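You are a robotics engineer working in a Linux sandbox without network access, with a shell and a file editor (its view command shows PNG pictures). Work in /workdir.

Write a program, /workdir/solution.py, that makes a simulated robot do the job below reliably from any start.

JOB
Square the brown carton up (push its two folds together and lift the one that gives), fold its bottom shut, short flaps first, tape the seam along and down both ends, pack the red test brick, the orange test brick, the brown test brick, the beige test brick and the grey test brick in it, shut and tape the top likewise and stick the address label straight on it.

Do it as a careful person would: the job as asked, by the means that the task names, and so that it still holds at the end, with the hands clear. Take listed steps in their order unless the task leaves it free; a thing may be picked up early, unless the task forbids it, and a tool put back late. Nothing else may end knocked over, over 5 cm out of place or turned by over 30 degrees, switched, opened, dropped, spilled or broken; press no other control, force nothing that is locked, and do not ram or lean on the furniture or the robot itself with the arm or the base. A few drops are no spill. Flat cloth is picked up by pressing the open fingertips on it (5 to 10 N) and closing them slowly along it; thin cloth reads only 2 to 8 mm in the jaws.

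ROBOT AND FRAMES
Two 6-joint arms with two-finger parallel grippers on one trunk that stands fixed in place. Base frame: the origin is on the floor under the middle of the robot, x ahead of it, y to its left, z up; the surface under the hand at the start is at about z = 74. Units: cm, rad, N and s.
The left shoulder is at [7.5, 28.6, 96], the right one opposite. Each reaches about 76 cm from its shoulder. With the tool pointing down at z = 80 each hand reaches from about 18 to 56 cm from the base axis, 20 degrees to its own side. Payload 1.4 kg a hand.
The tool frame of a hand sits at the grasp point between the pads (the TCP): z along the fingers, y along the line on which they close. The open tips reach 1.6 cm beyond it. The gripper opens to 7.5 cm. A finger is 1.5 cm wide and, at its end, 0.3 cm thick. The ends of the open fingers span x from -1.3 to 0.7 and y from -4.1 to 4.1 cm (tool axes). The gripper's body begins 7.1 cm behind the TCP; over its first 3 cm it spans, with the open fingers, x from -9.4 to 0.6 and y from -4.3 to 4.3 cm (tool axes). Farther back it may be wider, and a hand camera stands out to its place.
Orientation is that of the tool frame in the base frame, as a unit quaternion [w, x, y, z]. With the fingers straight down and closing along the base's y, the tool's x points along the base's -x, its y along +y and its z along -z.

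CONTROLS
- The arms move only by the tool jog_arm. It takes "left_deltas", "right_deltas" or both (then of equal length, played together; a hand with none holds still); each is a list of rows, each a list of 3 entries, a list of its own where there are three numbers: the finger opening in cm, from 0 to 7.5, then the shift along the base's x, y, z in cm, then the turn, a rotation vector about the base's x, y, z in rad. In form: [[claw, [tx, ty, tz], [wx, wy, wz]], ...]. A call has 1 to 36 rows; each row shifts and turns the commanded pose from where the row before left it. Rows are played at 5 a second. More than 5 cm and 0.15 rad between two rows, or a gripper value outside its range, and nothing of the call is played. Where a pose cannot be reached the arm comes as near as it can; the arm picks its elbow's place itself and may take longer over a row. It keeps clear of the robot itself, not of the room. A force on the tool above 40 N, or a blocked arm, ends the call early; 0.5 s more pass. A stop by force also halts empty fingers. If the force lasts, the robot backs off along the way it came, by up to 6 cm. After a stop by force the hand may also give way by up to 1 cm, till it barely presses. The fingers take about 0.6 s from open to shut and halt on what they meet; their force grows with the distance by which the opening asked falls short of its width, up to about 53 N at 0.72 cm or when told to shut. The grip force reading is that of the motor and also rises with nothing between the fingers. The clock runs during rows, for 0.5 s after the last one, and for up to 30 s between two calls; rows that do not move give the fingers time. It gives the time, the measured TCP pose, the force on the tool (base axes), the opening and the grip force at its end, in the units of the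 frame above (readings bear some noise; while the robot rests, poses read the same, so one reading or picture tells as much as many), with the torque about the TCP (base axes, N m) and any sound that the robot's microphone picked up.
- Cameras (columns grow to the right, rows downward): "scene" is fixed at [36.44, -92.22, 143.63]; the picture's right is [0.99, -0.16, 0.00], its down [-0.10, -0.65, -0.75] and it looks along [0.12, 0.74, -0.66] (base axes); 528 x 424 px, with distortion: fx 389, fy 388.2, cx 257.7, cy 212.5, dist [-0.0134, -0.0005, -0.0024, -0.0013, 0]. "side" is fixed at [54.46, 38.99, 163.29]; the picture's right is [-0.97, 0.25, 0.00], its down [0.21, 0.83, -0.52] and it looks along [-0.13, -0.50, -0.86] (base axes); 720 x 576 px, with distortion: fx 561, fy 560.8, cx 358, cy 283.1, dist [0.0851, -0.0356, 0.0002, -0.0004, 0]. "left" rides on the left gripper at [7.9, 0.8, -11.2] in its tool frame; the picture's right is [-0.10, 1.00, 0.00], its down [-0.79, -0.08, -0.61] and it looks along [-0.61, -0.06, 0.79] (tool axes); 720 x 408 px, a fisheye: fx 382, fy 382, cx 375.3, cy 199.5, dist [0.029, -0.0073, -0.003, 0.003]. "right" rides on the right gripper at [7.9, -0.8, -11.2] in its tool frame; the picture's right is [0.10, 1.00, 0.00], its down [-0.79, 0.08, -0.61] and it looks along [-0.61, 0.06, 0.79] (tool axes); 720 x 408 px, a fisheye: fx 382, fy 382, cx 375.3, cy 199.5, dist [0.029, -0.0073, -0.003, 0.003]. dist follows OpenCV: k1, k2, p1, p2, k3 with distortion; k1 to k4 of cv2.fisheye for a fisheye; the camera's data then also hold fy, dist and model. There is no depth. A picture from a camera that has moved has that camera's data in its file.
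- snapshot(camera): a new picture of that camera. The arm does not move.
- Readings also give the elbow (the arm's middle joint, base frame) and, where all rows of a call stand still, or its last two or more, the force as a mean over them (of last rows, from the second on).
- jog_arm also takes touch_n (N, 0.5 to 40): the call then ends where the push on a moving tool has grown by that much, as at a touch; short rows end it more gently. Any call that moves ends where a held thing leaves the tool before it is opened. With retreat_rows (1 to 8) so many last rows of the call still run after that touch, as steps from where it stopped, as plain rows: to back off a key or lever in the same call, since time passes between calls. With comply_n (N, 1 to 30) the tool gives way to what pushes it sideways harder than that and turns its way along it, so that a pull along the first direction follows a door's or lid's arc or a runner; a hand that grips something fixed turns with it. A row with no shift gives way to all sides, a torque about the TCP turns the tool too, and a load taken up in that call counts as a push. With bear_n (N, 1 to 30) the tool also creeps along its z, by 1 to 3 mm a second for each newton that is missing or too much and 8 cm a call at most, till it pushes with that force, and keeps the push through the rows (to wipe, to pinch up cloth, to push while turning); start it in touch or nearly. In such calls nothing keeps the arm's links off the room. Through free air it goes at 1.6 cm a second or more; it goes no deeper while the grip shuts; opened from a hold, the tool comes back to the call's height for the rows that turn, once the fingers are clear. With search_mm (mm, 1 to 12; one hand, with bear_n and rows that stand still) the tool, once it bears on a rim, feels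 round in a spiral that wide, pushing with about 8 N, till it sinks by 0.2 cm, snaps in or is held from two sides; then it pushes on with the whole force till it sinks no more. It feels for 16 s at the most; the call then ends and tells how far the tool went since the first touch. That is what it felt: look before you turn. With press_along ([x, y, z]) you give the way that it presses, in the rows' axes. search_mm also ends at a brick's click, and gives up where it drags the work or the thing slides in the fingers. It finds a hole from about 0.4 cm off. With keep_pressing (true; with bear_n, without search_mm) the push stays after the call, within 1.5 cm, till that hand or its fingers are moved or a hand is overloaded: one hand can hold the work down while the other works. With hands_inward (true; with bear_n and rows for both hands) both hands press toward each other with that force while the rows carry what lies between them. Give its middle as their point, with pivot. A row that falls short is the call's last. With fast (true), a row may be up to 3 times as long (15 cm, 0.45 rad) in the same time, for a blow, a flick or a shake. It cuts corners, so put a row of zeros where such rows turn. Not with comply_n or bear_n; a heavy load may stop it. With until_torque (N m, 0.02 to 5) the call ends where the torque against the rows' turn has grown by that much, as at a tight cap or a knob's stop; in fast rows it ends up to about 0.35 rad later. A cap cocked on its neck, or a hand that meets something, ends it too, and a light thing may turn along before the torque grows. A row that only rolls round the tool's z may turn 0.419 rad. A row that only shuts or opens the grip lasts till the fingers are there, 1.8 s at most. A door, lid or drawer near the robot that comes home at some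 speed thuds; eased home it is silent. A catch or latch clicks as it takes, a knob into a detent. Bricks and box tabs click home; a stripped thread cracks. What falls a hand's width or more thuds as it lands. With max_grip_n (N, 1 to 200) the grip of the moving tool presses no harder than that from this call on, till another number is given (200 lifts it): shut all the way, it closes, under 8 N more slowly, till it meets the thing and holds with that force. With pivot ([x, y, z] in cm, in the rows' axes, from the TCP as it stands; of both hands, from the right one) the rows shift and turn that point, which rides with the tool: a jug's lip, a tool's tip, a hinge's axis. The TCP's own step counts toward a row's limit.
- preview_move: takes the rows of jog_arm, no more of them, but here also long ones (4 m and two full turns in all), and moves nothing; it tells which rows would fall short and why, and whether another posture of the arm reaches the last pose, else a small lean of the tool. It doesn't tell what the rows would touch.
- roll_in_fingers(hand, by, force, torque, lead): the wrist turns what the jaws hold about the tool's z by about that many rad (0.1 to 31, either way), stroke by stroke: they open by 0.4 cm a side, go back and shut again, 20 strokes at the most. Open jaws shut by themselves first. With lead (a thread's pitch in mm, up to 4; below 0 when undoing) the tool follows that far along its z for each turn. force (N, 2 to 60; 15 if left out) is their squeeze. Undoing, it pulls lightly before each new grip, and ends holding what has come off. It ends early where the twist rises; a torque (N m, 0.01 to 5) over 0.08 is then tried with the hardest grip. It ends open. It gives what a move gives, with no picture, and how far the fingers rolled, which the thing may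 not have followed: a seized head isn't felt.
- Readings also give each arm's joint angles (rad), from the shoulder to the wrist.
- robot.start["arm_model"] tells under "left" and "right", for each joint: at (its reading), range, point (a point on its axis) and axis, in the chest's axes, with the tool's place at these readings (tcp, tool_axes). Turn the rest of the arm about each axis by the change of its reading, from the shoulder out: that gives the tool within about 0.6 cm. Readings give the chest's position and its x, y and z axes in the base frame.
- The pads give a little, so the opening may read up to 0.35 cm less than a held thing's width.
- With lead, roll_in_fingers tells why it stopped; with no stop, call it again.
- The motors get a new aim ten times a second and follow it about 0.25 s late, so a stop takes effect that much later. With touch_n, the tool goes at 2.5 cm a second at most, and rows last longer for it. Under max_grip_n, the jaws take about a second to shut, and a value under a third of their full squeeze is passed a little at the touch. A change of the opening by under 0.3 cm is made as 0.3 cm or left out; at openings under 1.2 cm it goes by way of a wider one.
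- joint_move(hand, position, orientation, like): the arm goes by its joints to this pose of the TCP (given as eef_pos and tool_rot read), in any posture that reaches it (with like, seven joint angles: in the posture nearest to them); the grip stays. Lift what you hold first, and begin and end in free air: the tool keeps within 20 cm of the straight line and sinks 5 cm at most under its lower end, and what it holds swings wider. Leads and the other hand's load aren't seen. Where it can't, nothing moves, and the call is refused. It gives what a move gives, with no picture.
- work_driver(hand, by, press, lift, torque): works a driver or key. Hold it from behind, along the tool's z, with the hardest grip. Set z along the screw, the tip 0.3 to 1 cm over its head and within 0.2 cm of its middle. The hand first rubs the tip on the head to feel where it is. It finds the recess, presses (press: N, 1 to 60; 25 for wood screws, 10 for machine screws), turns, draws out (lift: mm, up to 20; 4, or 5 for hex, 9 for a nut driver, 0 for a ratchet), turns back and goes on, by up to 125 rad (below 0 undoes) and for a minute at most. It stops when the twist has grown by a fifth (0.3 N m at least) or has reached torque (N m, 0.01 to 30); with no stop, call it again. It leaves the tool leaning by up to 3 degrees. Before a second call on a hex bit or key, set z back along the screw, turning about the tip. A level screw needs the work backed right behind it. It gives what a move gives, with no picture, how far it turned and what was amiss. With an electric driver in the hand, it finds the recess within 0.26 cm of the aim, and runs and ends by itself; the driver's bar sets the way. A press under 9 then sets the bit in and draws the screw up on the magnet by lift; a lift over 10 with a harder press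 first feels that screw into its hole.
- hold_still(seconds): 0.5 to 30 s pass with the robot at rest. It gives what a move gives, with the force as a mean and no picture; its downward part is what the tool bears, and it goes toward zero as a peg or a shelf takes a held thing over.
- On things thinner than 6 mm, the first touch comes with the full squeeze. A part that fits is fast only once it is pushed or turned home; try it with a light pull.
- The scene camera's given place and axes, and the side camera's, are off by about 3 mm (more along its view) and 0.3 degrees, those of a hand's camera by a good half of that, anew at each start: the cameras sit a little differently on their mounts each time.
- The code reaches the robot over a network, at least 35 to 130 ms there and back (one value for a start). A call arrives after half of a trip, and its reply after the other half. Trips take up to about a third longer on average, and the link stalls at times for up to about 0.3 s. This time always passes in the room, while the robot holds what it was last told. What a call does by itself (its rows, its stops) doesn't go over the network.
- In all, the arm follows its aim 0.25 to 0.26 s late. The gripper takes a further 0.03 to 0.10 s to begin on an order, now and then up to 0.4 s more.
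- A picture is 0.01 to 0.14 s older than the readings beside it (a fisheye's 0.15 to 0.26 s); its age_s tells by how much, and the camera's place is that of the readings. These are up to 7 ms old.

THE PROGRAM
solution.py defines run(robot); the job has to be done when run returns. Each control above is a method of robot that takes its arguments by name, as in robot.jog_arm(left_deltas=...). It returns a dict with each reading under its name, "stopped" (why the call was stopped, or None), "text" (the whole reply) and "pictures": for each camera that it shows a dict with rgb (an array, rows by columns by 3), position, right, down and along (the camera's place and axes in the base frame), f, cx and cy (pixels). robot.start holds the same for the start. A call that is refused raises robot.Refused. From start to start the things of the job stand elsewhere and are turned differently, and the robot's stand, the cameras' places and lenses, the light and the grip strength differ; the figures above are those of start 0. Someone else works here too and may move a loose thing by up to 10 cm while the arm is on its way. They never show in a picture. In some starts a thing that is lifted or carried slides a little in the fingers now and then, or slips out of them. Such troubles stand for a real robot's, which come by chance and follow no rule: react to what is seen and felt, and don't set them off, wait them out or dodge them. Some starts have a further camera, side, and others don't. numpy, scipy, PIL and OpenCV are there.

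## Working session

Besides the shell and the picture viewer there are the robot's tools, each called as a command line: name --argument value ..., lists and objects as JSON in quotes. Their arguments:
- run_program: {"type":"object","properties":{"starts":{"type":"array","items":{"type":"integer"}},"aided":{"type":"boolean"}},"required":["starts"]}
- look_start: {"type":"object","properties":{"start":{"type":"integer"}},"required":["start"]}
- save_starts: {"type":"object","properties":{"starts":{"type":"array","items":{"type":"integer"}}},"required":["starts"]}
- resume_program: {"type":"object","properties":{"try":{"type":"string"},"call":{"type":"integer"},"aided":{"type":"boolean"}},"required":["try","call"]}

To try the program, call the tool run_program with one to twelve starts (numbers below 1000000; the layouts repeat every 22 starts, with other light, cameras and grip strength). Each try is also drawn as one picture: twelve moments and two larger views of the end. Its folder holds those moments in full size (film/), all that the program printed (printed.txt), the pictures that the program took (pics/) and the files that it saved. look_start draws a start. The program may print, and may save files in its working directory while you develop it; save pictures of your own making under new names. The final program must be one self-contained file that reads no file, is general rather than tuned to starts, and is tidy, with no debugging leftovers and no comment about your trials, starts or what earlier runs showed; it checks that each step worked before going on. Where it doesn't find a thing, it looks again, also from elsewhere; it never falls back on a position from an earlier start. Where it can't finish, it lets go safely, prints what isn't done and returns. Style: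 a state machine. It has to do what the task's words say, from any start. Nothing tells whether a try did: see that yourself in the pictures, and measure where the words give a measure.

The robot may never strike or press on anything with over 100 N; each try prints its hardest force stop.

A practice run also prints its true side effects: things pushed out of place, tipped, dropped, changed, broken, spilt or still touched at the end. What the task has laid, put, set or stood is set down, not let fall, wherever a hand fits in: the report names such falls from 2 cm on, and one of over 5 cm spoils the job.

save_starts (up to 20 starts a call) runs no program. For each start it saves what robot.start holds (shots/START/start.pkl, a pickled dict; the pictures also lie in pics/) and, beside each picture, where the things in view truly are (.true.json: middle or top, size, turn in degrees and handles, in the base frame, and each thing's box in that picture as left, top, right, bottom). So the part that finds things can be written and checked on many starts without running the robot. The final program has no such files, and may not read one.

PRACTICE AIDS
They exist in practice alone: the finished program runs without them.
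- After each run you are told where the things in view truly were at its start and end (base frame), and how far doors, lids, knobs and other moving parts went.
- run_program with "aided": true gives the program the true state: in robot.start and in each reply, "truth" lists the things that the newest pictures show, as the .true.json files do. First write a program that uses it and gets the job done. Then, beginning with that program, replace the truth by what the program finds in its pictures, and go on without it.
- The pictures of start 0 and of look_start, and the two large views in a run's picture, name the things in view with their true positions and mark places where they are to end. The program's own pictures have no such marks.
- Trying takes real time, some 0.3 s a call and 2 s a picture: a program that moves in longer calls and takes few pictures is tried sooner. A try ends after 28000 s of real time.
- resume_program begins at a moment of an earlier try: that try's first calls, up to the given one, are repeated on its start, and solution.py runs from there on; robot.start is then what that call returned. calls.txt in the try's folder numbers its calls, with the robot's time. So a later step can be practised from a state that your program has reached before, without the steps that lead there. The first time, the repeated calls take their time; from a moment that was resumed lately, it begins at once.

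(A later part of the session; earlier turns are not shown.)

```bash
cd /workdir; dev/ol 073_start203 210 "== long_flaps" | head -150
```

```text
== long_flaps t320 from #145 real 553
   look [(148, 'scene'), (149, 'right'), (150, 'left')] (False,) True 267/298 [ 43.2 -33.7  19.4  88.2  -2.4  77.3  -1.2  76.3] moved [-0.  -0.1 -0.1]
   TRUE #152 pinched 0.28 lbf 93; lw 88; carton [35.4, -36.1, 87.9] yaw -70.0 tilt 91
   TRUE #155 follow [ 43.3 -33.9  20. ] tip [-2.3 -3.3  4.1] fbf 53; lbf 93; lw 88; carton [36.3, -36.6, 87.7] yaw -68.0 tilt 90
   TRUE #156 follow [ 43.4 -33.6  20. ] tip [-2.3 -3.8  0.2] lbf 93; lw 90; carton [35.7, -36.8, 87.6] yaw -69.0 tilt 90
   TRUE #157 far 72 kbf 78; lbf 93; lw 90; carton [35.7, -36.8, 87.6] yaw -69.0 tilt 90
== shut_flaps t353 from #161 real 611
   look [(165, 'scene'), (166, 'left'), (167, 'right')] (False,) True 283/312 [ 42.1 -34.1  19.1  88.2  92.1  73.1  53.   85.8] moved [-1.3 -0.5 -0.9]
   TRUE #168 astride [-0.  -8.1 -0.1] lbf 92; lw 88; carton [33.8, -36.6, 87.6] yaw -70.0 tilt 90
   look [(170, 'scene'), (171, 'left')] (False,) True 158/176 [ 42.  -34.1  19.2  88.1  88.3  91.9  88.7  90. ] moved [-0.1 -0.   0.1]
   TRUE #172 corner [0.2 0.3 0.8] lbf 92; lw 88; carton [33.8, -36.6, 87.6] yaw -70.0 tilt 90
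   look [(176, 'scene'), (177, 'left'), (178, 'right')] (False,) True 243/252 [ 41.9 -34.2  18.9  87.9  88.8  92.6  86.1  85.9] moved [-0.1 -0.1 -0.3]
   TRUE #178 held [-0.2 10.8 -1.1] lbf 92; lw 88; carton [33.8, -36.6, 87.6] yaw -70.0 tilt 90
== tape t388 from #178 real 671
   look [(181, 'right')] gun_shape True 55/60 [ 40.9 -66.   19.8] moved [-0.1  0.3  0.3]
   TRUE #191 gun fit [ 0.53 -0.21 -0.49 -2.51  0.26 -0.28] 66/105 lbf 92; lw 88; carton [33.8, -36.7, 87.6] yaw -70.0 tilt 90; pe gun [50.2, -57.6, 107.2] yaw 107.0 tilt 90
   look [(189, 'scene'), (190, 'left'), (191, 'right')] (False,) True 135/142 [ 42.1 -34.2  19.2  86.9  87.6  92.6  85.   86.7] moved [0.2 0.  0.3]
   #192 roll [-15.6  -5.8 107. ] -> [ -0.  -15.6  -6.2] rips 0 true [  0.7 -16.1  -6.3] h 108 axis [0.01 0.  ] F [-1.  1. -2.] box [0.  0.5] 1 left [-0.3 10.4 -1.1]
   #193 roll [-13.6  -5.8 107. ] -> [ -0.6 -13.2  -6.8] rips 0 true [  0.3 -14.4  -6.8] h 107 axis [-0.    0.01] F [-1. -9. -2.] box [0.  0.5] 1 left [-0.3 10.3 -1.1]
#194 t426 jog r p[ 50.5 -55.1 107.4] F[ 0. -4. -9.] w2.18 heard: rip, rip
   #194 roll [-13.6  -2.5 107. ] -> [ -0.5 -13.   -3.8] rips 2 true [  0.3 -14.4  -3.9] h 107 axis [-0.01  0.01] F [-1. -4. -9.] box [0.  0.6] 1 left [-0.3 10.3 -1.1]
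#195 t429 jog r p[ 50.4 -55.  110.7] F[-3.  2. -9.] w2.18 heard: rip
   #195 roll [-13.6   0.6 107. ] -> [ -0.5 -13.   -0.5] rips 3 true [  0.2 -14.3  -0.6] h 107 axis [-0.01  0.01] F [-3.  3. -9.] box [0.1 0.5] 1 left [-0.4 10.3 -1.1]
   #196 roll [-13.6   0.6 105. ] -> [ -0.3 -13.7   0.1] rips 3 true [ -0.  -14.4  -0.3] h 105 axis [0.02 0.01] F [ 1. -6. -2.] box [0.1 0.5] 1 left [-0.3 10.3 -0.9]
   #197 roll [-11.1   2.6  86. ] -> [  0.1 -11.4   2.3] rips 3 true [  0.4 -12.1   2. ] h 86 axis [ 0.02 -0.01] F [ 2. -7. -0.] box [0.  0.6] 1 left [-0.3 10.3 -1. ]
#199 t439 jog r p[ 47.2 -46.  114.9] F[-2.  1.  1.] w2.18 heard: rip
   #199 roll [-11.1   1.4  86. ] -> [  0.1 -11.3   1.5] rips 4 true [  0.3 -11.9   1.4] h 85 axis [ 0.02 -0.  ] F [-1.  2.  1.] box [0.1 0.5] 1 left [-0.3 10.4 -1. ]
#200 t445 jog r p[ 43.9 -36.4 114.9] F[ 2. -4.  5.] w2.18 heard: rip, rip
   #200 roll [-3.   1.4 80. ] -> [ 0.3 -3.3  1.4] rips 6 true [ 0.6 -3.8  1.6] h 79 axis [ 0.02 -0.02] F [ 0. -5.  5.] box [0.1 0.5] 1 left [-0.3 10.3 -1. ]
#201 t447 jog l p[ 38.1 -24.1  93.8] F[-5.  7. -2.] w5.47 stopped in row 8 (left hand): the held thing left the tool; the commanded pose is now the measured one
#202 t452 jog r p[ 39.9 -25.4 113.9] F[ 3. -1.  2.] w2.18 heard: rip, rip
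#203 t454 jog r p[ 38.2 -20.8 112.8] F[ 1. -2.  5.] w2.18 right hand out of reach, approached as far as the arm can: row 9 (row 9: the arm would meet the other arm; short by 0.4 cm and 0.0 rad) // heard: rip, r
   #203 roll [ 9.   1.4 48. ] -> [0.1 4.7 1.7] rips 10 true [0.1 3.8 1.7] h 53 axis [ 0.01 -0.  ] F [ 1. -3.  5.] box [0.1 0.5] 1 left [-0.2 10.3 -0.4]
tape: the taping was stopped
== seek_carton t457 from #204 real 815
#207 t466 jog r p[ 29.8 -57.2 106.1] F[-2.  6. -8.] w2.18 heard: snap
   look [(214, 'right')] gun_shape True 54/59 [ 40.9 -66.2  20.3] moved [ 0.1 -0.2  0.5]
   look [(218, 'scene'), (219, 'left'), (220, 'right')] (False,) True 324/363 [ 46.2 -34.9  35.5  88.2  89.6  85.9  85.   84.9] moved [ 4.1 -0.6 16.3]
== tape t492 from #220 real 871
== shut_flaps t492 from #220 real 871
   look [(224, 'scene'), (225, 'left'), (226, 'right')] (False,) True 265/287 [ 46.1 -35.1  35.7  88.5  88.3  81.8  87.2  84.6] moved [-0.1 -0.1  0.2]
   TRUE #227 astride [-0.3 -7.1 -0.2] lbf 92; lw 88; carton [38.7, -39.9, 87.6] yaw -54.0 tilt 90
   look [(231, 'scene'), (232, 'left')] (False,) True 169/184 [ 45.9 -35.2  35.6  87.8  86.5  83.3  85.2  90. ] moved [-0.1 -0.1 -0. ]
   TRUE #233 corner [0.2 0.5 0.8] lbf 92; lw 88; carton [38.7, -39.9, 87.6] yaw -54.0 tilt 90
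   look [(237, 'scene'), (238, 'left'), (239, 'right')] (False,) True 234/269 [ 45.8 -35.3  35.4  87.9  88.2  79.1  86.1  86.2] moved [-0.1 -0.1 -0.2]
   TRUE #239 held [-0.2 10.9 -1.1] lbf 92; lw 88; carton [38.7, -39.9, 87.6] yaw -54.0 tilt 90
== tape t529 from #239 real 936
   look [(243, 'right')] gun_shape True 56/62 [ 41.1 -66.2  20.4] moved [0.2 0.  0.2]
   TRUE #251 gun fit [-0.68 -0.21  0.24 -0.83 -0.68  1.67] 82/109 lbf 92; lw 88; carton [38.7, -40.0, 87.6] yaw -54.0 tilt 90; pe gun [61.7, -54.2, 108.5] yaw 65.0 tilt 96
   look [(249, 'scene'), (250, 'left'), (251, 'right')] (False,) True 125/138 [ 45.8 -35.2  35.5  87.9  88.1  78.1  86.2  85.8] moved [0.  0.1 0.1]
#252 t558 jog r p[ 59.5 -54.7 105.2] F[-7.  8. -6.] w2.18 right hand out of reach, approached as far as the arm can: row 7 (row 7: the arm is stretched; short by 0.7 cm and 0.017 rad)
   #252 roll [-15.6  -5.8 107. ] -> [  1.  -16.1  -5.7] rips 0 true [  1.8 -16.8  -6. ] h 104 axis [ 0.08 -0.04] F [-1. 11. -6.] box [0.1 0.3] 0 left [-0.2 10.6 -1.1]
tape: the taping was stopped
== seek_carton t560 from #253 real 1001
#254 t562 jog l p[ 38.9 -26.7  93.8] F[-1.  1.  0.] w5.47 stopped in row 6 (left hand): the held thing left the tool; the commanded pose is now the measured one
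   look [(263, 'right')] gun_shape True 59/65 [ 41.  -66.   22.9] moved [-0.1  0.2  2.4]
   look [(267, 'scene'), (268, 'left'), (269, 'right')] (False,) True 340/379 [ 46.6 -35.2  37.7  88.2  88.8  81.6  90.6  84.5] moved [ 0.8 -0.   2.2]
== tape t597 from #269 real 1065
== shut_flaps t597 from #269 real 1065
   look [(274, 'scene'), (275, 'left'), (276, 'right')] (False,) True 265/284 [ 46.5 -35.3  38.   88.2  89.5  81.   86.9  85.3] moved [-0.2 -0.1  0.3]
shut_flaps: the carton has strayed from the work place
== shift_carton t611 from #276 real 1084
   TRUE #281 squeezed 25.2 lbf 92; lw 88; carton [40.2, -40.7, 88.0] yaw -51.0 tilt 91
#283 t633 jog l p[ 32.2 -24.2  89. ] F[-0. -3. -1.] w0.00 | r p[ 45.8 -48.9  90.4] F[  8. -13.  -1.] w0.00 stopped in row 10 (left hand): the arm was blocked (hand on something outside); the commanded pose is n
   TRUE #284 travel right 1.3 via 1 lbf 92; lw 88; carton [37.4, -37.3, 87.6] yaw -60.0 tilt 90
   look [(288, 'scene'), (289, 'left'), (290, 'right')] (False,) True 283/323 [ 44.5 -32.6  28.1  87.9  89.6  79.8  90.   84.3] moved [-0.   0.4  0.1]
   TRUE #290 inspected lbf 92; lw 88; carton [36.9, -36.3, 87.6] yaw -61.0 tilt 90
== shut_flaps t643 from #290 real 1129
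   look [(295, 'scene'), (296, 'left'), (297, 'right')] (False,) True 253/276 [ 44.4 -32.6  28.   88.7  88.1  73.6  87.9  80.8] moved [-0.1  0.  -0.1]
   TRUE #298 astride [-0.2 -7.3 -0.2] lbf 92; lw 88; carton [36.6, -36.4, 87.6] yaw -61.0 tilt 90
   look [(301, 'scene'), (302, 'left')] (False,) True 159/177 [ 44.3 -32.7  28.1  88.2  87.1  91.1  87.3  90. ] moved [-0.1 -0.1  0.1]
   TRUE #303 corner [-0.2  0.   0.9] lbf 92; lw 88; carton [36.8, -36.9, 87.6] yaw -61.0 tilt 90
   look [(307, 'scene'), (308, 'left'), (309, 'right')] (False,) True 232/260 [ 44.4 -33.2  28.4  87.8  87.3  85.6  86.1  85.6] moved [ 0.  -0.5  0.2]
   TRUE #309 held [-0.6 10.9 -1.1] lbf 92; lw 88; carton [36.8, -37.0, 87.6] yaw -61.0 tilt 90
== tape t680 from #309 real 1192
   look [(311, 'right')] gun_shape True 55/62 [ 40.9 -66.3  22.6] moved [-0.1 -0.2 -0.3]
   TRUE #320 gun fit [ 0.25 -0.16 -0.48  0.9   0.15  0.04] 68/108 lbf 92; lw 88; carton [36.9, -37.0, 87.6] yaw -61.0 tilt 90; pe gun [56.4, -55.0, 108.2] yaw 109.0 tilt 91
   look [(318, 'scene'), (319, 'left'), (320, 'right')] (False,) True 121/137 [ 44.4 -33.2  28.5  88.1  87.9  85.6  87.2  86.1] moved [ 0.  -0.   0.2]
   #321 roll [-15.6  -5.8 107. ] -> [ -0.1 -15.8  -5.7] rips 0 true [  0.9 -15.9  -6. ] h 107 axis [ 0.01 -0.01] F [-2.  7. -5.] box [0.3 0.3] 0 left [-0.8 10.6 -1.1]
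   #322 roll [-13.6  -5.8 107. ] -> [ -0.6 -13.3  -6.1] rips 0 true [  0.3 -14.5  -6.3] h 106 axis [-0.   -0.01] F [-0. -7. -4.] box [0.3 0.3] 0 left [-0.7 10.5 -1.1]
   #323 roll [-13.6  -2.5 107. ] -> [ -0.4 -13.1  -2.8] rips 1 true [  0.5 -14.4  -2.9] h 107 axis [ 0.   -0.01] F [-2. -1. -7.] box [0.3 0.5] 0 left [-0.7 10.5 -1.1]
   #324 roll [-13.6  -0.3 107. ] -> [ -0.3 -13.   -0.3] rips 2 true [  0.7 -14.4  -0.3] h 106 axis [ 0.01 -0.02] F [-2.  4. -9.] box [0.3 0.5] 0 left [-0.7 10.5 -1.1]
   #325 roll [-13.6  -0.3 105. ] -> [  0.1 -12.3   1.5] rips 4 true [  0.6 -12.7   1.3] h 107 axis [-0.01 -0.03] F [-0.  1. -3.] box [0.3 0.5] 0 left [-0.7 10.6 -1. ]
   #326 roll [-11.1   2.6  86. ] -> [  0.2 -11.8   3. ] rips 4 true [  0.6 -12.2   2.7] h 85 axis [ 0.01 -0.02] F [  2. -10.   2.] box [0.3 0.5] 0 left [-0.7 10.6 -1. ]
   #328 roll [-11.1   1.4  86. ] -> [  0.1 -11.6   1.6] rips 4 true [  0.6 -12.    1.5] h 85 axis [ 0.01 -0.02] F [-1.  0.  2.] box [0.3 0.5] 0 left [-0.7 10.6 -1. ]
   #329 roll [-3.   1.4 80. ] -> [-0.1 -3.4  1.6] rips 6 true [ 0.4 -3.9  1.6] h 79 axis [ 0.01 -0.03] F [ 1. -6.  6.] box [0.3 0.5] 0 left [-0.7 10.6 -1. ]
   #332 roll [ 9.   1.4 48. ] -> [0.1 8.8 1.7] rips 12 true [-0.1  8.   1.8] h 47 axis [ 0.01 -0.04] F [-2. -1.  5.] box [0.5 0.3] -1 left [ 4.8 10.2  4.2]
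   #335 roll [11.2  1.4 42. ] -> [ 0.  11.   1.7] rips 13 true [-0.2 10.2  1.7] h 41 axis [ 0.   -0.03] F [-0. -2.  5.] box [0.5 0.3] -1 left [3.4 6.6 1.4]
   #336 roll [14.4  1.4 40. ] -> [-0.2 14.7  0.5] rips 13 true [-0.5 14.1  0.3] h 40 axis [-0.01 -0.01] F [-2. -4. -6.] box [0.5 0.3] -1 left [3.4 6.6 1.4]
   #337 roll [14.2 -0.7 40. ] -> [ 0.1 14.9 -1.3] rips 13 true [ 0.  14.4 -1.4] h 40 axis [-0.02 -0.03] F [-1.  0. -1.] box [0.5 0.3] -1 left [3.4 6.6 1.4]
   #338 roll [13.6 -0.9 40. ] -> [-0.5 13.4 -0.9] rips 14 true [-0.5 13.2 -1.3] h 40 axis [ 0.01 -0.03] F [ 1.  7. -2.] box [0.5 0.3] -1 left [3.3 6.6 1.4]
   #339 roll [13.6 -5.8 40. ] -> [-0.6 13.1 -6.2] rips 15 true [-0.5 13.2 -6.5] h 40 axis [ 0.02 -0.02] F [0. 3. 0.] box [ 0.5 -0. ] -1 left [3.4 6.6 1.5]
   #340 roll [13.6 -5.8 50. ] -> [-0.2 13.1 -5.5] rips 15 true [-0.3 13.1 -5.8] h 49 axis [ 0.01 -0.04] F [ 1.  5. -7.] box [ 0.5 -0.1] -1 left [3.4 6.6 1.4]
   #341 roll [13.6 -5.8 58. ] -> [ 0.9 13.4 -4.7] rips 15 true [ 0.9 13.8 -5.1] h 58 axis [-0.   -0.08] F [ 0.  5. -7.] box [ 0.5 -0.1] -1 left [3.4 6.6 1.4]
   #342 roll [14.2 -5.8 45. ] -> [ 0.1 14.8 -6.3] rips 15 true [ 0.2 14.6 -6.6] h 46 axis [-0.02 -0.03] F [ 0. -2. -0.] box [ 0.4 -0. ] -1 left [3.5 6.5 1.7]
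   #345 roll [19.5 -4.8 70. ] -> [ 0.3 20.3 -4.9] rips 15 true [ 0.1 20.3 -5.4] h 71 axis [-0.01 -0.04] F [-3. -2. -9.] box [ 0.4 -0. ] -1 left [24.8 47.4  7.1]
   #346 roll [19.5  9.  65. ] -> [ 0.2 20.1  8.6] rips 15 true [-0.1 20.2  8.3] h 66 axis [-0.   -0.03] F [ -2.  -3. -10.] box [ 0.4 -0. ] -1 left [24.8 47.4  7.1]
   TRUE #346 rips Counter({'rip': 15, 'snap': 1}) lbf 92; lw 88; carton [37.0, -37.0, 87.6] yaw -62.0 tilt 90; pe gun [34.1, -14.2, 115.7] yaw -58.0 tilt 91
== stow_gun t786 from #346 real 1404
   look [(353, 'right')] gun_shape True 53/59 [ 41.3 -66.8  21.7] moved [ 0.4 -0.5 -0.8]
== check_tape t804 from #353 real 1437
   look [(357, 'scene'), (358, 'left'), (359, 'right')] (False,) True 306/354 [ 45.6 -33.5  31.1  88.3  87.4  89.7  90.7  84.3] moved [ 1.3 -0.4  2.6]
   TRUE #359 inspected lbf 92; lw 88; carton [38.3, -37.6, 87.6] yaw -58.0 tilt 90
   TRUE #359 tape seen [0.   0.   0.   0.86 0.87 0.8 ] [0.73 0.75 0.66 0.66 0.65 0.64 0.63 0.64 0.66 0.68 0.69] lbf 92; lw 88; carton [38.3, -37.6, 87.6] yaw -58.0 tilt 90
check_tape: the tape has not taken everywhere
== shut_flaps t815 from #359 real 1456
   look [(364, 'scene'), (365, 'left'), (366, 'right')] (False,) True 250/279 [ 45.6 -33.5  31.3  88.5  88.   78.8  87.3  83.8] moved [-0.  -0.   0.2]
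   TRUE #367 astride [-0.3 -7.3 -0.2] lbf 92; lw 88; carton [38.1, -37.6, 87.6] yaw -58.0 tilt 90
   look [(370, 'scene'), (371, 'left')] (False,) True 156/177 [ 45.6 -33.6  31.4  88.2  86.6  87.5  86.   90. ] moved [ 0. -0.  0.]
   TRUE #372 corner [0.1 0.4 0.9] lbf 92; lw 88; carton [38.1, -37.7, 87.6] yaw -58.0 tilt 90
   look [(376, 'scene'), (377, 'left'), (378, 'right')] (False,) True 241/260 [ 45.5 -33.6  30.9  88.   87.3  85.8  86.2  85.9] moved [-0.1 -0.  -0.5]
   TRUE #378 held [-0.5 10.8 -1.1] lbf 92; lw 88; carton [38.2, -37.7, 87.6] yaw -58.0 tilt 90
== tape t851 from #378 real 1522
   look [(382, 'right')] gun_shape True 57/62 [ 41.3 -66.8  21.7] moved [ 0.1 -0.  -0. ]
   TRUE #392 gun fit [-0.44 -0.27 -0.12 -0.54  0.32  1.35] 70/109 lbf 92; lw 88; carton [38.2, -37.7, 87.6] yaw -58.0 tilt 90; pe gun [58.9, -54.5, 108.4] yaw 94.0 tilt 93
   look [(390, 'scene'), (391, 'left'), (392, 'right')] (False,) True 126/140 [ 45.5 -33.6  31.3  88.1  87.6  85.8  86.8  86. ] moved [-0.   0.   0.4]
   #393 roll [-15.6  -5.8 107. ] -> [ -0.6 -15.6  -5.8] rips 0 true [ -0.1 -16.2  -6.3] h 106 axis [0.02 0.01] F [ 0. -2. -3.] box [0.3 0.4] 1 left [-0.5 10.5 -1.2]
   #394 roll [-13.6  -5.8 107. ] -> [ -1.  -12.9  -6.1] rips 0 true [ -0.4 -14.2  -6.4] h 106 axis [0. 0.] F [-0. -6. -4.] box [0.2 0.3] 1 left [-0.4 10.4 -1.1]
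   #395 roll [-13.6  -2.5 107. ] -> [ -1.  -13.   -2.6] rips 1 true [ -0.4 -14.3  -3. ] h 105 axis [0. 0.] F [-2.  6. -9.] box [0.2 0.1] 1 left [-0.4 10.4 -1.1]
   #396 roll [-13.6  -0.5 107. ] -> [ -0.8 -12.9  -1.1] rips 2 true [ -0.4 -14.3  -1.4] h 105 axis [0. 0.] F [-2.  0. -7.] box [0.2 0.1] 1 left [-0.4 10.4 -1.1]
tape: the taping was stopped
== seek_carton t894 from #397 real 1614
#398 t895 jog l p[ 39.5 -24.9  94.1] F[ 2. -1. -0.] w5.47 heard: snap // stopped in row 6 (left hand): the held thing left the tool; the commanded pose is now the measured one
   look [(407, 'right')] gun_shape True 56/63 [ 41.3 -66.8  23.9] moved [-0.  -0.   2.2]
   look [(411, 'scene'), (412, 'left'), (413, 'right')] (False,) True 320/359 [ 45.7 -33.9  31.1  88.2  88.2  81.8  88.6  84.7] moved [ 0.3 -0.4 -0.2]
== tape t929 from #413 real 1678
== shut_flaps t929 from #413 real 1678
   look [(417, 'scene'), (418, 'left'), (419, 'right')] (False,) True 255/283 [ 45.6 -34.   31.3  88.5  88.5  79.2  87.3  82.7] moved [-0.1 -0.2  0.1]
   TRUE #420 astride [-0.3 -7.2 -0.1] lbf 92; lw 88; carton [38.0, -38.2, 87.6] yaw -58.0 tilt 90
   look [(422, 'scene'), (423, 'left')] (False,) True 160/172 [ 45.6 -34.1  31.4  87.9  86.   88.6  85.8  90. ] moved [-0.  -0.1  0.1]
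   TRUE #424 corner [-0.   0.4  0.8] lbf 92; lw 88; carton [38.0, -38.2, 87.6] yaw -58.0 tilt 90
   look [(428, 'scene'), (429, 'left'), (430, 'right')] (False,) True 246/263 [ 45.4 -34.2  31.   87.9  87.7  85.5  86.4  86. ] moved [-0.2 -0.1 -0.4]
   TRUE #430 held [-0.6 10.8 -1.1] lbf 92; lw 88; carton [38.0, -38.2, 87.6] yaw -58.0 tilt 90
== tape t963 from #430 real 1736
   look [(434, 'right')] gun_shape True 56/62 [ 41.5 -66.7  23.9] moved [0.2 0.1 0. ]
   TRUE #444 gun fit [-0.24 -0.29 -0.58 -1.14 -0.32  1.43] 73/111 lbf 92; lw 88; carton [38.1, -38.3, 87.6] yaw -58.0 tilt 90; pe gun [58.6, -55.5, 107.9] yaw 92.0 tilt 93
   look [(442, 'scene'), (443, 'left'), (444, 'right')] (False,) True 119/135 [ 45.4 -34.1  31.1  87.9  87.5  85.5  86.4  86. ] moved [0.1 0.1 0.2]
   #445 roll [-15.6  -5.8 107. ] -> [ -0.6 -15.7  -5.8] rips 0 true [ -0.3 -16.2  -6.1] h 106 axis [0.03 0.02] F [-1.  7. -6.] box [0.3 0.3] 1 left [-0.6 10.5 -1. ]
   #446 roll [-13.6  -5.8 107. ] -> [ -1.2 -12.9  -6. ] rips 0 true [ -0.6 -14.2  -6.2] h 106 axis [0.01 0.01] F [  0. -12.  -2.] box [0.3 0.3] 1 left [-0.6 10.4 -1.1]
   #447 roll [-13.6  -2.5 107. ] -> [ -1.1 -12.9  -2.6] rips 1 true [ -0.6 -14.4  -3. ] h 106 axis [0.01 0.01] F [-0. -7. -4.] box [0.3 0.2] 1 left [-0.6 10.4 -1.1]
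   #448 roll [-13.6  -0.5 107. ] -> [ -0.9 -12.8  -1.6] rips 1 true [ -0.5 -14.3  -1.9] h 106 axis [0.01 0.01] F [-1.  1. -6.] box [0.3 0.2] 1 left [-0.6 10.4 -1.1]
tape: the taping was stopped
== END seek_carton #449
Gave up at seek_carton. Not done: shutting and taping the bottom, packing the red brick, packing the orange brick, packing the brown brick, packing the beige brick, packing the grey brick, shutting and taping t
```

```bash
cd /workdir; dev/ol 073_start209 190 "== long_flaps" | grep -v "^   look\|TRUE.*gun fit" | head -120
```

```text
== long_flaps t295 from #123 real 505
   TRUE #132 pinched 0.27 kbf -3; lbf 95; lw 88; rbf 88; carton [34.9, -29.8, 87.6] yaw -62.0 tilt 90
   TRUE #135 follow [ 44.4 -25.6  29.1] tip [-2.7 -3.2  3.7] fbf 58; lbf 95; lw 88; rbf 88; carton [36.0, -30.1, 87.6] yaw -59.0 tilt 90
   TRUE #136 follow [ 44.7 -25.4  29.4] tip [-2.8 -3.2  0.3] ftf 3; lbf 95; lw 89; rbf 92; carton [35.6, -30.2, 87.6] yaw -61.0 tilt 90
   TRUE #137 far 72 kbf 75; lbf 95; lw 89; rbf 92; carton [35.7, -30.1, 87.6] yaw -62.0 tilt 90
== shut_flaps t332 from #141 real 569
   TRUE #148 astride [ 0.5 -8.1  0.1] lbf 95; lw 88; rbf 92; carton [35.6, -30.2, 87.6] yaw -62.0 tilt 90
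   TRUE #152 corner [-0.1  0.2  0.1] lbf 95; lw 88; rbf 92; carton [35.6, -30.2, 87.6] yaw -62.0 tilt 90
   TRUE #158 held [-0.5 10.7 -1.9] lbf 95; lw 88; rbf 92; carton [35.5, -30.3, 87.6] yaw -62.0 tilt 90
== tape t368 from #158 real 632
   #170 roll [-15.6  -5.8 107. ] -> [ -0.  -15.8  -5.9] rips 0 true [  0.4 -15.9  -6.3] h 106 axis [-0.02 -0.01] F [ 1. -3. -1.] box [-1.1  0.8] -1 left [ 0.4  9.9 -1.9]
   #171 roll [-13.6  -5.8 107. ] -> [ -0.2 -13.3  -5.7] rips 0 true [ -0.3 -14.1  -6.5] h 105 axis [-0.03 -0.01] F [-1. -5. -4.] box [-1.   0.8] -1 left [ 0.4  9.8 -1.9]
#172 t406 jog r p[ 55.  -45.2 106.2] F[ 3. -5. -8.] w2.18 heard: rip
   #172 roll [-13.6  -2.5 107. ] -> [ -0.3 -13.   -3. ] rips 1 true [ -0.3 -14.4  -4. ] h 105 axis [-0.03 -0.01] F [ 0. -6. -8.] box [-1.  1.] -1 left [ 0.4  9.8 -1.9]
#173 t408 jog r p[ 55.  -45.2 108.5] F[-0. -2. -9.] w2.18 heard: rip, rip
   #173 roll [-13.6  -0.1 107. ] -> [ -0.3 -12.9  -0.9] rips 3 true [ -0.2 -14.2  -1.7] h 105 axis [-0.03 -0.01] F [-1. -2. -9.] box [-1.  1.] -1 left [ 0.4  9.8 -1.8]
   #174 roll [-13.6  -0.1 105. ] -> [ -0.3 -13.7  -0.4] rips 3 true [ -0.1 -14.2  -0.8] h 104 axis [-0.02 -0.02] F [ 2. -8. -2.] box [-1.1  1. ] -1 left [ 0.5  9.9 -1.9]
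   #175 roll [-11.1   2.6  86. ] -> [  0.2 -11.4   2.9] rips 3 true [  0.4 -12.    2.5] h 85 axis [-0.02 -0.03] F [ 3. -7.  0.] box [-1.1  1. ] -1 left [ 0.5  9.9 -1.9]
#177 t419 jog r p[ 50.9 -37.4 112.9] F[-3.  1.  0.] w2.18 heard: rip
   #177 roll [-11.1   1.4  86. ] -> [  0.4 -11.6   1.8] rips 4 true [  0.5 -12.    1.5] h 84 axis [-0.02 -0.02] F [-2.  2.  0.] box [-1.  1.] -1 left [ 0.4 10.  -2. ]
#178 t424 jog r p[ 46.2 -28.7 112.7] F[ 4. -3.  6.] w2.18 heard: rip, rip
   #178 roll [-3.   1.4 80. ] -> [ 0.7 -3.4  1.7] rips 6 true [ 0.6 -4.3  1.5] h 78 axis [-0.01 -0.03] F [ 2. -4.  6.] box [-1.  1.] -1 left [ 0.4 10.  -2. ]
#179 t427 jog l p[ 37.6 -16.6  92.2] F[0. 0. 0.] w5.51 stopped in row 6 (left hand): the held thing left the tool; the commanded pose is now the measured one
#180 t431 jog r p[ 40.9 -19.1 111.6] F[ 4. -0.  4.] w2.18 heard: rip, rip
#181 t434 jog r p[ 38.5 -14.5 110.5] F[ 1. -2.  3.] w2.18 right hand out of reach, approached as far as the arm can: row 10 (row 10: the arm would meet the other arm; short by 0.6 cm and 0.0
   #181 roll [ 9.   1.4 48. ] -> [0.5 4.5 1.9] rips 9 true [0.5 3.4 1.7] h 51 axis [-0.03 -0.01] F [ 0. -2.  3.] box [-1.  1.] -1 left [ 0.4  9.7 -1.4]
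tape: the taping was stopped
== seek_carton t436 from #182 real 775
#185 t445 jog r p[ 29.5 -54.4 105.1] F[-3.  5. -7.] w2.18 heard: snap
== tape t470 from #197 real 830
== shut_flaps t470 from #197 real 830
   TRUE #204 astride [ 0.1 -7.7  0. ] lbf 95; lw 88; carton [35.5, -30.5, 87.6] yaw -62.0 tilt 90
   TRUE #209 corner [0.3 0.3 0.1] lbf 95; lw 88; rbf 92; carton [35.6, -30.5, 87.6] yaw -62.0 tilt 90
   TRUE #215 held [-0.1 10.7 -1.9] lbf 95; lw 88; rbf 92; carton [35.6, -30.5, 87.6] yaw -62.0 tilt 90
== tape t508 from #215 real 896
   #229 roll [-15.6  -5.8 107. ] -> [ -0.1 -15.8  -6.4] rips 0 true [  0.2 -15.9  -6.7] h 107 axis [-0.02 -0.  ] F [-0.  1. -3.] box [-1.1  0.8] -1 left [ 0.8  9.9 -2. ]
   #230 roll [-13.6  -5.8 107. ] -> [ -0.3 -13.2  -6.2] rips 0 true [ -0.4 -14.1  -6.8] h 106 axis [-0.04  0.  ] F [-1. -4. -4.] box [-1.1  0.8] -1 left [ 0.7  9.8 -1.8]
#231 t550 jog r p[ 55.4 -45.6 105.8] F[  8. -10.  -4.] w2.18 heard: rip
   #231 roll [-13.6  -2.5 107. ] -> [ -0.3 -13.1  -3.3] rips 1 true [ -0.5 -14.2  -4. ] h 107 axis [-0.04  0.01] F [  2. -12.  -4.] box [-1.1  0.9] -1 left [ 0.7  9.8 -1.8]
#232 t553 jog r p[ 55.2 -45.4 109. ] F[-3. -0. -8.] w2.18 heard: rip
   #232 roll [-13.6   0.2 107. ] -> [ -0.5 -13.   -0.3] rips 2 true [ -0.5 -14.2  -0.9] h 106 axis [-0.05  0.01] F [-2.  1. -8.] box [-1.1  0.9] -1 left [ 0.7  9.8 -1.8]
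   #233 roll [-13.6   0.2 105. ] -> [ -0.3 -14.   -0.4] rips 2 true [ -0.1 -14.6  -0.8] h 105 axis [-0.02 -0.01] F [ 2. -8. -1.] box [-1.1  1. ] -1 left [ 0.8  9.9 -1.8]
   #234 roll [-11.1   2.6  86. ] -> [  0.2 -11.7   2.5] rips 2 true [  0.2 -12.3   2.3] h 85 axis [-0.02 -0.02] F [ 2. -7.  1.] box [-1.1  1. ] -1 left [ 0.8  9.9 -1.8]
#236 t563 jog r p[ 51.  -37.4 112.7] F[-2. -1.  2.] w2.18 heard: rip
   #236 roll [-11.1   1.4  86. ] -> [  0.5 -11.4   1.7] rips 3 true [  0.6 -11.9   1.5] h 84 axis [-0.02 -0.02] F [-2.  0.  2.] box [-1.1  0.9] -1 left [ 0.9  9.9 -1.8]
#237 t569 jog r p[ 46.3 -29.  112.6] F[ 4. -2.  5.] w2.18 heard: rip, rip
   #237 roll [-3.   1.4 80. ] -> [ 0.6 -3.4  1.6] rips 5 true [ 0.5 -4.2  1.5] h 78 axis [-0.01 -0.02] F [ 2. -4.  5.] box [-1.   0.9] -1 left [ 0.8 10.  -1.8]
#238 t572 jog l p[ 37.5 -15.9  94.7] F[ 0.  0. -1.] w5.47 stopped in row 9 (left hand): the held thing left the tool; the commanded pose is now the measured one
#239 t576 jog r p[ 40.9 -19.3 111.5] F[4. 0. 3.] w2.18 heard: rip, rip
#240 t580 jog r p[ 37.5 -12.  109.9] F[ 1. -2.  1.] w2.18 right hand out of reach, approached as far as the arm can: row 15 (row 15: the arm would meet the other arm; short by 0.3 cm and 0.0
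   #240 roll [ 9.   1.4 48. ] -> [0.8 6.3 1.7] rips 9 true [0.7 5.4 1.7] h 48 axis [-0.03 -0.  ] F [-0. -2.  1.] box [-1.1  1. ] -1 left [ 0.5 10.5  1. ]
#241 t581 jog r p[ 37.5 -12.  109.9] F[-0. -3.  1.] w2.18 right hand out of reach, approached as far as the arm can: row 1 (row 1: the arm would meet the other arm; short by 1.7 cm and 0.052
tape: the taping was stopped
== seek_carton t581 from #241 real 1046
#242 t582 jog l p[ 37.6 -15.9  94.7] F[-1.  2.  0.] w5.47 left hand out of reach, approached as far as the arm can: row 1 (row 1: the arm would meet the other arm; short by 0.3 cm and 0.0 ra
   TRUE #243 travel right -1.3 via 1 lbf 95; lw 88; carton [35.7, -30.6, 87.6] yaw -62.0 tilt 90; pe gun [38.5, -16.2, 108.0] yaw -59.0 tilt 91
#244 t590 jog r p[ 53.1 -39.9 102.6] F[-2.  2.  4.] w2.18 the left forearm leant on something, up to 6 N // heard: snap
== tape t616 from #257 real 1106
== shut_flaps t616 from #257 real 1106
   TRUE #264 astride [ 0.  -7.7 -0. ] lbf 94; lw 88; carton [35.7, -31.1, 87.6] yaw -70.0 tilt 90
   TRUE #268 corner [-0.   0.2  0.1] lbf 94; lw 88; carton [35.7, -31.1, 87.6] yaw -70.0 tilt 90
   TRUE #274 held [-0.6 10.6 -1.9] ftf 4; lbf 94; lw 88; carton [35.7, -31.1, 87.6] yaw -70.0 tilt 90
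== tape t656 from #274 real 1176
   #289 roll [-15.6  -5.8 107. ] -> [ -0.5 -16.2  -6.5] rips 0 true [ -0.7 -16.1  -6.9] h 107 axis [-0.    0.01] F [ 1. -1. -1.] box [-1.   0.7] -0 left [ 0.5  9.9 -1.9]
   #290 roll [-13.6  -5.8 107. ] -> [ -0.8 -13.4  -6.7] rips 0 true [ -1.3 -14.2  -7.5] h 107 axis [-0.03  0.01] F [-3. -1. -5.] box [-1.   0.7] -0 left [ 0.5  9.8 -1.8]
#291 t696 jog r p[ 52.8 -49.1 105.1] F[ 2. -5. -8.] w2.18 heard: rip
   #291 roll [-13.6  -2.5 107. ] -> [ -0.8 -13.   -3.9] rips 1 true [ -1.5 -14.2  -4.7] h 108 axis [-0.04  0.02] F [ 0. -5. -8.] box [-1.  1.] -0 left [ 0.5  9.8 -1.9]
#292 t699 jog r p[ 52.8 -49.  108.2] F[ 1. -3. -8.] w2.18 heard: rip, rip
   #292 roll [-13.6   0.6 107. ] -> [ -0.8 -13.   -0.8] rips 3 true [ -1.4 -14.3  -1.6] h 107 axis [-0.04  0.02] F [ 0. -3. -8.] box [-1.  1.] -0 left [ 0.5  9.8 -1.9]
   #293 roll [-13.6   0.6 105. ] -> [ -0.7 -14.   -0.3] rips 3 true [ -1.1 -14.7  -0.8] h 105 axis [-0. -0.] F [ 2. -6. -2.] box [-1.  1.] -0 left [ 0.5  9.9 -1.9]
   #294 roll [-11.1   2.6  86. ] -> [ -0.2 -11.7   2.2] rips 3 true [ -0.5 -12.4   1.8] h 86 axis [ 0.   -0.01] F [ 3. -6.  1.] box [-1.1  0.9] -0 left [ 0.5 10.  -1.9]
#296 t709 jog r p[ 49.8 -40.3 112.9] F[-0. -1.  4.] w2.18 heard: rip
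   #296 roll [-11.1   1.4  86. ] -> [  0.4 -11.5   1.9] rips 4 true [  0.1 -12.    1.5] h 84 axis [-0.01 -0.03] F [-0. -1.  4.] box [-1.1  0.9] -0 left [ 0.5 10.  -1.9]
#297 t716 jog r p[ 46.5 -31.2 112.8] F[ 4. -3.  7.] w2.18 heard: rip, rip
   #297 roll [-3.   1.4 80. ] -> [ 0.8 -3.7  1.8] rips 6 true [ 0.4 -4.5  1.5] h 78 axis [-0.   -0.03] F [ 3. -4.  7.] box [-1.1  0.9] -0 left [ 0.5 10.  -1.9]
#298 t718 jog l p[ 39.4 -17.   94.2] F[-0. -0.  1.] w5.47 stopped in row 9 (left hand): the held thing left the tool; the commanded pose is now the measured one
#299 t723 jog r p[ 42.7 -21.  111.6] F[ 2. -1.  2.] w2.18 heard: rip, rip, rip
#300 t727 jog r p[ 40.3 -12.8 110. ] F[-0. -2.  0.] w2.18 right hand out of reach, approached as far as the arm can: row 16 (row 16: the arm would meet the other arm; short by 0.6 cm and 0.0
   #300 roll [ 9.   1.4 48. ] -> [1.4 6.5 1.9] rips 11 true [1.2 5.1 1.7] h 47 axis [-0.04 -0.02] F [-1. -2.  0.] box [-1.2  1.1] -0 left [ 0.6 10.6  0.5]
#301 t728 jog r p[ 40.3 -12.8 110. ] F[-1. -3. -0.] w2.18 right hand out of reach, approached as far as the arm can: row 1 (row 1: the arm would meet the other arm; short by 1.9 cm and 0.052
tape: the taping was stopped
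== seek_carton t728 from #301 real 1327
   TRUE #303 travel right -1.6 via 1 lbf 94; lw 88; carton [35.8, -31.2, 87.6] yaw -70.0 tilt 90; pe gun [40.6, -17.5, 107.9] yaw -66.0 tilt 91
#304 t738 jog r p[ 53.5 -42.1 102.9] F[1. 0. 7.] w2.20 heard: snap
== tape t764 from #317 real 1390
== shut_flaps t764 from #317 real 1390
shut_flaps: the carton has strayed from the work place
== shift_carton t779 from #324 real 1411
   TRUE #329 squeezed 25.0 ftf 4; lbf 94; lw 88; carton [37.2, -31.0, 87.9] yaw -76.0 tilt 91
   TRUE #338 inspected lbf 94; lw 88; carton [35.8, -30.0, 87.6] yaw -62.0 tilt 90
== shut_flaps t817 from #338 real 1464
   TRUE #345 astride [ 0.3 -7.7  0.1] lbf 94; lw 88; carton [35.5, -30.1, 87.6] yaw -62.0 tilt 90
   TRUE #351 corner [0.3 0.2 0.1] lbf 94; lw 88; carton [35.5, -30.1, 87.6] yaw -62.0 tilt 90
   TRUE #357 held [ 0.1 10.7 -1.9] ftf 5; lbf 94; lw 88; carton [35.5, -30.1, 87.6] yaw -62.0 tilt 90
== tape t856 from #357 real 1527
   #369 roll [-15.6  -5.8 107. ] -> [ -0.  -15.7  -5.7] rips 0 true [  0.4 -15.9  -5.8] h 106 axis [-0.01 -0.02] F [ 0. -1. -1.] box [-1.1  0.7] -1 left [ 1.2  9.9 -1.9]
   #370 roll [-13.6  -5.8 107. ] -> [ -0.5 -13.2  -6. ] rips 0 true [ -0.6 -14.3  -6.5] h 105 axis [-0.04 -0.01] F [-1. -5. -5.] box [-1.   0.7] -1 left [ 0.9  9.8 -1.8]
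#371 t894 jog r p[ 54.8 -44.9 106.5] F[ 0. -3. -8.] w2.18 heard: rip
   #371 roll [-13.6  -2.5 107. ] -> [ -0.4 -13.   -2.9] rips 1 true [ -0.6 -14.2  -3.2] h 106 axis [-0.04 -0.  ] F [-1. -3. -8.] box [-1.   0.9] -1 left [ 0.9  9.7 -1.8]
#372 t896 jog r p[ 54.8 -44.9 109. ] F[-1. -2. -8.] w2.18 heard: rip
   #372 roll [-13.6  -0.2 107. ] -> [ -0.4 -13.   -0.3] rips 2 true [ -0.8 -14.3  -0.8] h 105 axis [-0.04  0.  ] F [-2. -2. -8.] box [-1.   0.9] -1 left [ 0.9  9.8 -1.8]
   #373 roll [-13.6  -0.2 105. ] -> [ -0.4 -13.7  -0.4] rips 2 true [ -0.5 -14.4  -0.5] h 104 axis [-0.02 -0.02] F [  3. -11.   0.] box [-1.   0.9] -1 left [ 0.9  9.9 -2. ]
   #374 roll [-11.1   2.6  86. ] -> [  0.2 -11.3   3. ] rips 2 true [  0.  -11.5   3. ] h 85 axis [-0.02 -0.02] F [ 3. -8.  1.] box [-1.   0.8] -1 left [ 1. 10. -2.]
#376 t907 jog r p[ 50.7 -37.1 112.5] F[-3.  1.  0.] w2.18 heard: rip
   #376 roll [-11.1   1.4  86. ] -> [  0.1 -11.3   1.4] rips 3 true [ -0.1 -11.7   1.4] h 84 axis [-0.01  0.  ] F [-2.  2.  0.] box [-1.   0.8] -1 left [ 1. 10. -2.]
#377 t913 jog r p[ 46.1 -28.6 112.4] F[ 5. -3.  6.] w2.18 heard: rip, rip
   #377 roll [-3.   1.4 80. ] -> [ 0.4 -3.5  1.4] rips 5 true [ 0.1 -4.1  1.5] h 78 axis [-0.01 -0.01] F [ 3. -4.  6.] box [-1.   0.8] -1 left [ 1. 10. -2.]
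#378 t916 jog l p[ 37.5 -15.1  94. ] F[-1.  1. -0.] w5.51 stopped in row 9 (left hand): the held thing left the tool; the commanded pose is now the measured one
#379 t920 jog r p[ 40.8 -19.  111.3] F[ 2. -2. -0.] w2.18 heard: rip, rip
#380 t924 jog r p[ 37.  -11.4 109.6] F[ 0. -2.  1.] w2.18 right hand out of reach, approached as far as the arm can: row 16 (row 16: the arm would meet the other arm; short by 0.5 cm and 0.0
   #380 roll [ 9.   1.4 48. ] -> [0.6 6.5 1.4] rips 10 true [0.5 5.7 1.7] h 47 axis [-0.03  0.  ] F [-1. -2.  1.] box [-1.1  1. ] -1 left [ 0.8 10.8  0.4]
#381 t925 jog r p[ 37.  -11.4 109.6] F[-0. -1.  2.] w2.18 right hand out of reach, approached as far as the arm can: row 1 (row 1: the arm would meet the other arm; short by 1.8 cm and 0.052
tape: the taping was stopped
== seek_carton t925 from #381 real 1664
   TRUE #383 travel right -1.5 via 1 lbf 94; lw 88; carton [35.6, -30.2, 87.6] yaw -62.0 tilt 90; pe gun [37.9, -15.5, 107.9] yaw -60.0 tilt 90
#384 t935 jog r p[ 54.2 -32.  106.2] F[-4. -0.  1.] w2.20 heard: snap, rip
#385 t941 jog r p[ 34.5 -66.7  79.4] F[-4.  7. -4.] w2.18 heard: snap
#390 t949 jog r p[ 32.6 -65.8  83.4] F[ 0. -0. -3.] w5.98 heard: thud
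seek_carton: the tape gun is not where it was laid
== END seek_gun #393
```

```bash
cd /workdir; cat src/b_rig.py
```

```text
class Setback(Exception):
    """A step did not work out; the state named, or else the same one, is to be tried next."""

    def __init__(self, reason, state=None):
        super().__init__(reason)
        self.state = state


class Rig:
    """Both arms: keeps track of the poses aimed at and plays paths as rows, with the joints' friction made up for."""

    FRICTION = vec(0.27, 0.9, 0.35, 0.57, 0.47, 0.42)  # degrees by which each joint trails its command
    SAG = vec(0, 0.15, -0.8, 0, 0, 0)

    def __init__(self, robot):
        self.robot = robot
        self.last = robot.start
        self.aim = {h: self.pose(h) for h in HANDS}
        self.sent = {h: self.reading(h) for h in HANDS}
        self.drag = {h: np.zeros(6) for h in HANDS}
        self.claw = {h: OPEN for h in HANDS}
        self.heard = Counter()

    def reading(self, hand):
        w, x, y, z = self.last[hand + "_tool_rot"]
        return Pose(self.last[hand + "_eef_pos"], Rotation.from_quat([x, y, z, w]).as_matrix())

    def joints(self, hand):
        return np.degrees(np.delete(self.last[hand + "_joint angles"], 2))

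    def pose(self, hand):
        return ARMS[hand].chain(self.joints(hand) + ARMS[hand].offsets)[0]

    def calibrate(self, hand, error):
        arm = ARMS[hand]
        motors = arm.solve(self.aim[hand])[0] - arm.offsets
        arm.calibrate(error)
        self.aim[hand] = arm.chain(motors + arm.offsets)[0]

    def force(self, hand):
        return np.array(self.last.get(hand + "_mean force", self.last[hand + "_wrist_force"]))

    def width(self, hand):
        return self.last[hand + "_grip_width"]

    def commands(self, hand, poses):
        """What to command for these poses: each joint leads by its friction, in the way that it goes."""
        arm, out = ARMS[hand], []
        low, high = (arm.LIMITS + arm.RESERVE / 2).T
        before = arm.solve(self.aim[hand])[0]
        for pose in poses:
            q = arm.solve(pose)[0]
            self.drag[hand] = np.clip(self.drag[hand] + np.clip(3 * (q - before), -0.7, 0.7), -1, 1)
            motors = q - arm.offsets + self.drag[hand] * self.FRICTION + self.SAG
            out.append(NOMINAL[hand].chain(np.clip(motors, low, high))[0])
            before = q
        return out

    def even(self, paths):
        """The same paths with every step that is too long for a row split up."""
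        out, before = {h: [] for h in paths}, dict(self.aim)
        for step in zip(*paths.values()):
            gaps = [before[h].gap(pose) for h, (pose, _) in zip(paths, step)]
            n = max(1, *(math.ceil(max(d / 3.6, a / 6.5)) for d, a in gaps))
            for h, (pose, claw) in zip(paths, step):
                out[h] += [(before[h].towards(pose, (i + 1) / n), claw) for i in range(n)]
                before[h] = pose
        return out

    def play(self, paths, **options):
        """Plays, for each hand named, a list of (pose, opening), one a row. Tells whether all rows ran."""
        paths = {h: [(ARMS[h].nearest(pose), claw) for pose, claw in path] for h, path in paths.items()}
        count = max(len(path) for path in paths.values())
        paths = self.even({h: list(path) + [path[-1]] * (count - len(path)) for h, path in paths.items()})
        count = max(len(path) for path in paths.values())
        calls = -(-count // 36)
        size = -(-count // calls)
        for first in range(0, count, size):
            parts = {h: path[first:first + size] for h, path in paths.items()}
            sent = {h: self.commands(h, [pose for pose, _ in part]) for h, part in parts.items()}
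            rows = {h + "_deltas": [[float(claw), (b.p - a.p).tolist(), rotvec(b.R @ a.R.T).tolist()]
                                    for a, b, (_, claw) in zip([self.sent[h]] + sent[h], sent[h], part)]
                    for h, part in parts.items()}
            try:
                self.last = self.robot.jog_arm(**rows, **options)
            except self.robot.Refused as refusal:
                raise Setback(f"a move was refused: {refusal}") from refusal
            self.heard.update(re.findall(r"\w+", self.last.get("heard") or ""))
            short = re.search(r"out of reach.*?row (\d+)", self.last["text"])
            row = int(short[1]) - 1 if short else -1
            for hand, part in parts.items():
                self.aim[hand], self.sent[hand], self.claw[hand] = part[row][0], sent[hand][row], part[row][1]
                if self.last["stopped"]:
                    self.aim[hand], self.sent[hand] = self.pose(hand), self.reading(hand)
            if self.last["stopped"] or short:
                return False
        return True

    def move(self, speed=3.0, spin=6.0, rest=1, claws=None, options=None, **goals):
        """Takes the hands named through their poses in straight lines, in step with each other."""
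        goals = {h: [g] if isinstance(g, Pose) else list(g) for h, g in goals.items()}
        claws = {**self.claw, **(claws or {})}
        paths = {h: [] for h in goals}
        here = dict(self.aim)
        for k in range(max(len(g) for g in goals.values())):
            there = {h: g[min(k, len(g) - 1)] for h, g in goals.items()}
            gaps = [here[h].gap(there[h]) for h in goals]
            n = max(1, *(math.ceil(max(d / speed, a / spin) - 1e-6) for d, a in gaps))
            for h in goals:
                paths[h] += [(here[h].towards(there[h], (i + 1) / n), claws[h]) for i in range(n)]
            here = there
        return self.play({h: path + [path[-1]] * rest for h, path in paths.items()}, **(options or {}))

    def grip(self, hand, claw, rows=3, **options):
        return self.play({hand: [(self.aim[hand], claw)] * rows}, **options)

    def wait(self, seconds):
        self.last = self.robot.hold_still(seconds=seconds)

    def glide(self, claws=None, **goals):
        """Takes the hands named through their poses with every joint turning evenly."""
        claws, paths = {**self.claw, **(claws or {})}, {}
        for hand, goal in goals.items():
            stops = [self.aim[hand], *([goal] if isinstance(goal, Pose) else goal)]
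            poses = [pose for a, b in zip(stops, stops[1:]) for pose in ARMS[hand].swing(a, b)]
            paths[hand] = [(pose, claws[hand]) for pose in poses + poses[-1:]]
        return self.play(paths)

    def settle(self, within=0.35, **expected):
        """In free air, corrects the command till the tools are read where they are expected."""
        expected = {hand: ARMS[hand].nearest(pose) for hand, pose in expected.items()}
        for _ in range(2):
            goals = {}
            for hand, pose in expected.items():
                distance, angle = self.pose(hand).gap(pose)
                if distance > within or angle > 2:
                    goals[hand] = self.aim[hand]
                    self.aim[hand] = self.pose(hand) * pose.inv() * self.aim[hand]
                    self.sent[hand] = self.commands(hand, [self.aim[hand]])[0]
            if not goals:
                break
            self.move(**goals, speed=1.5)
```

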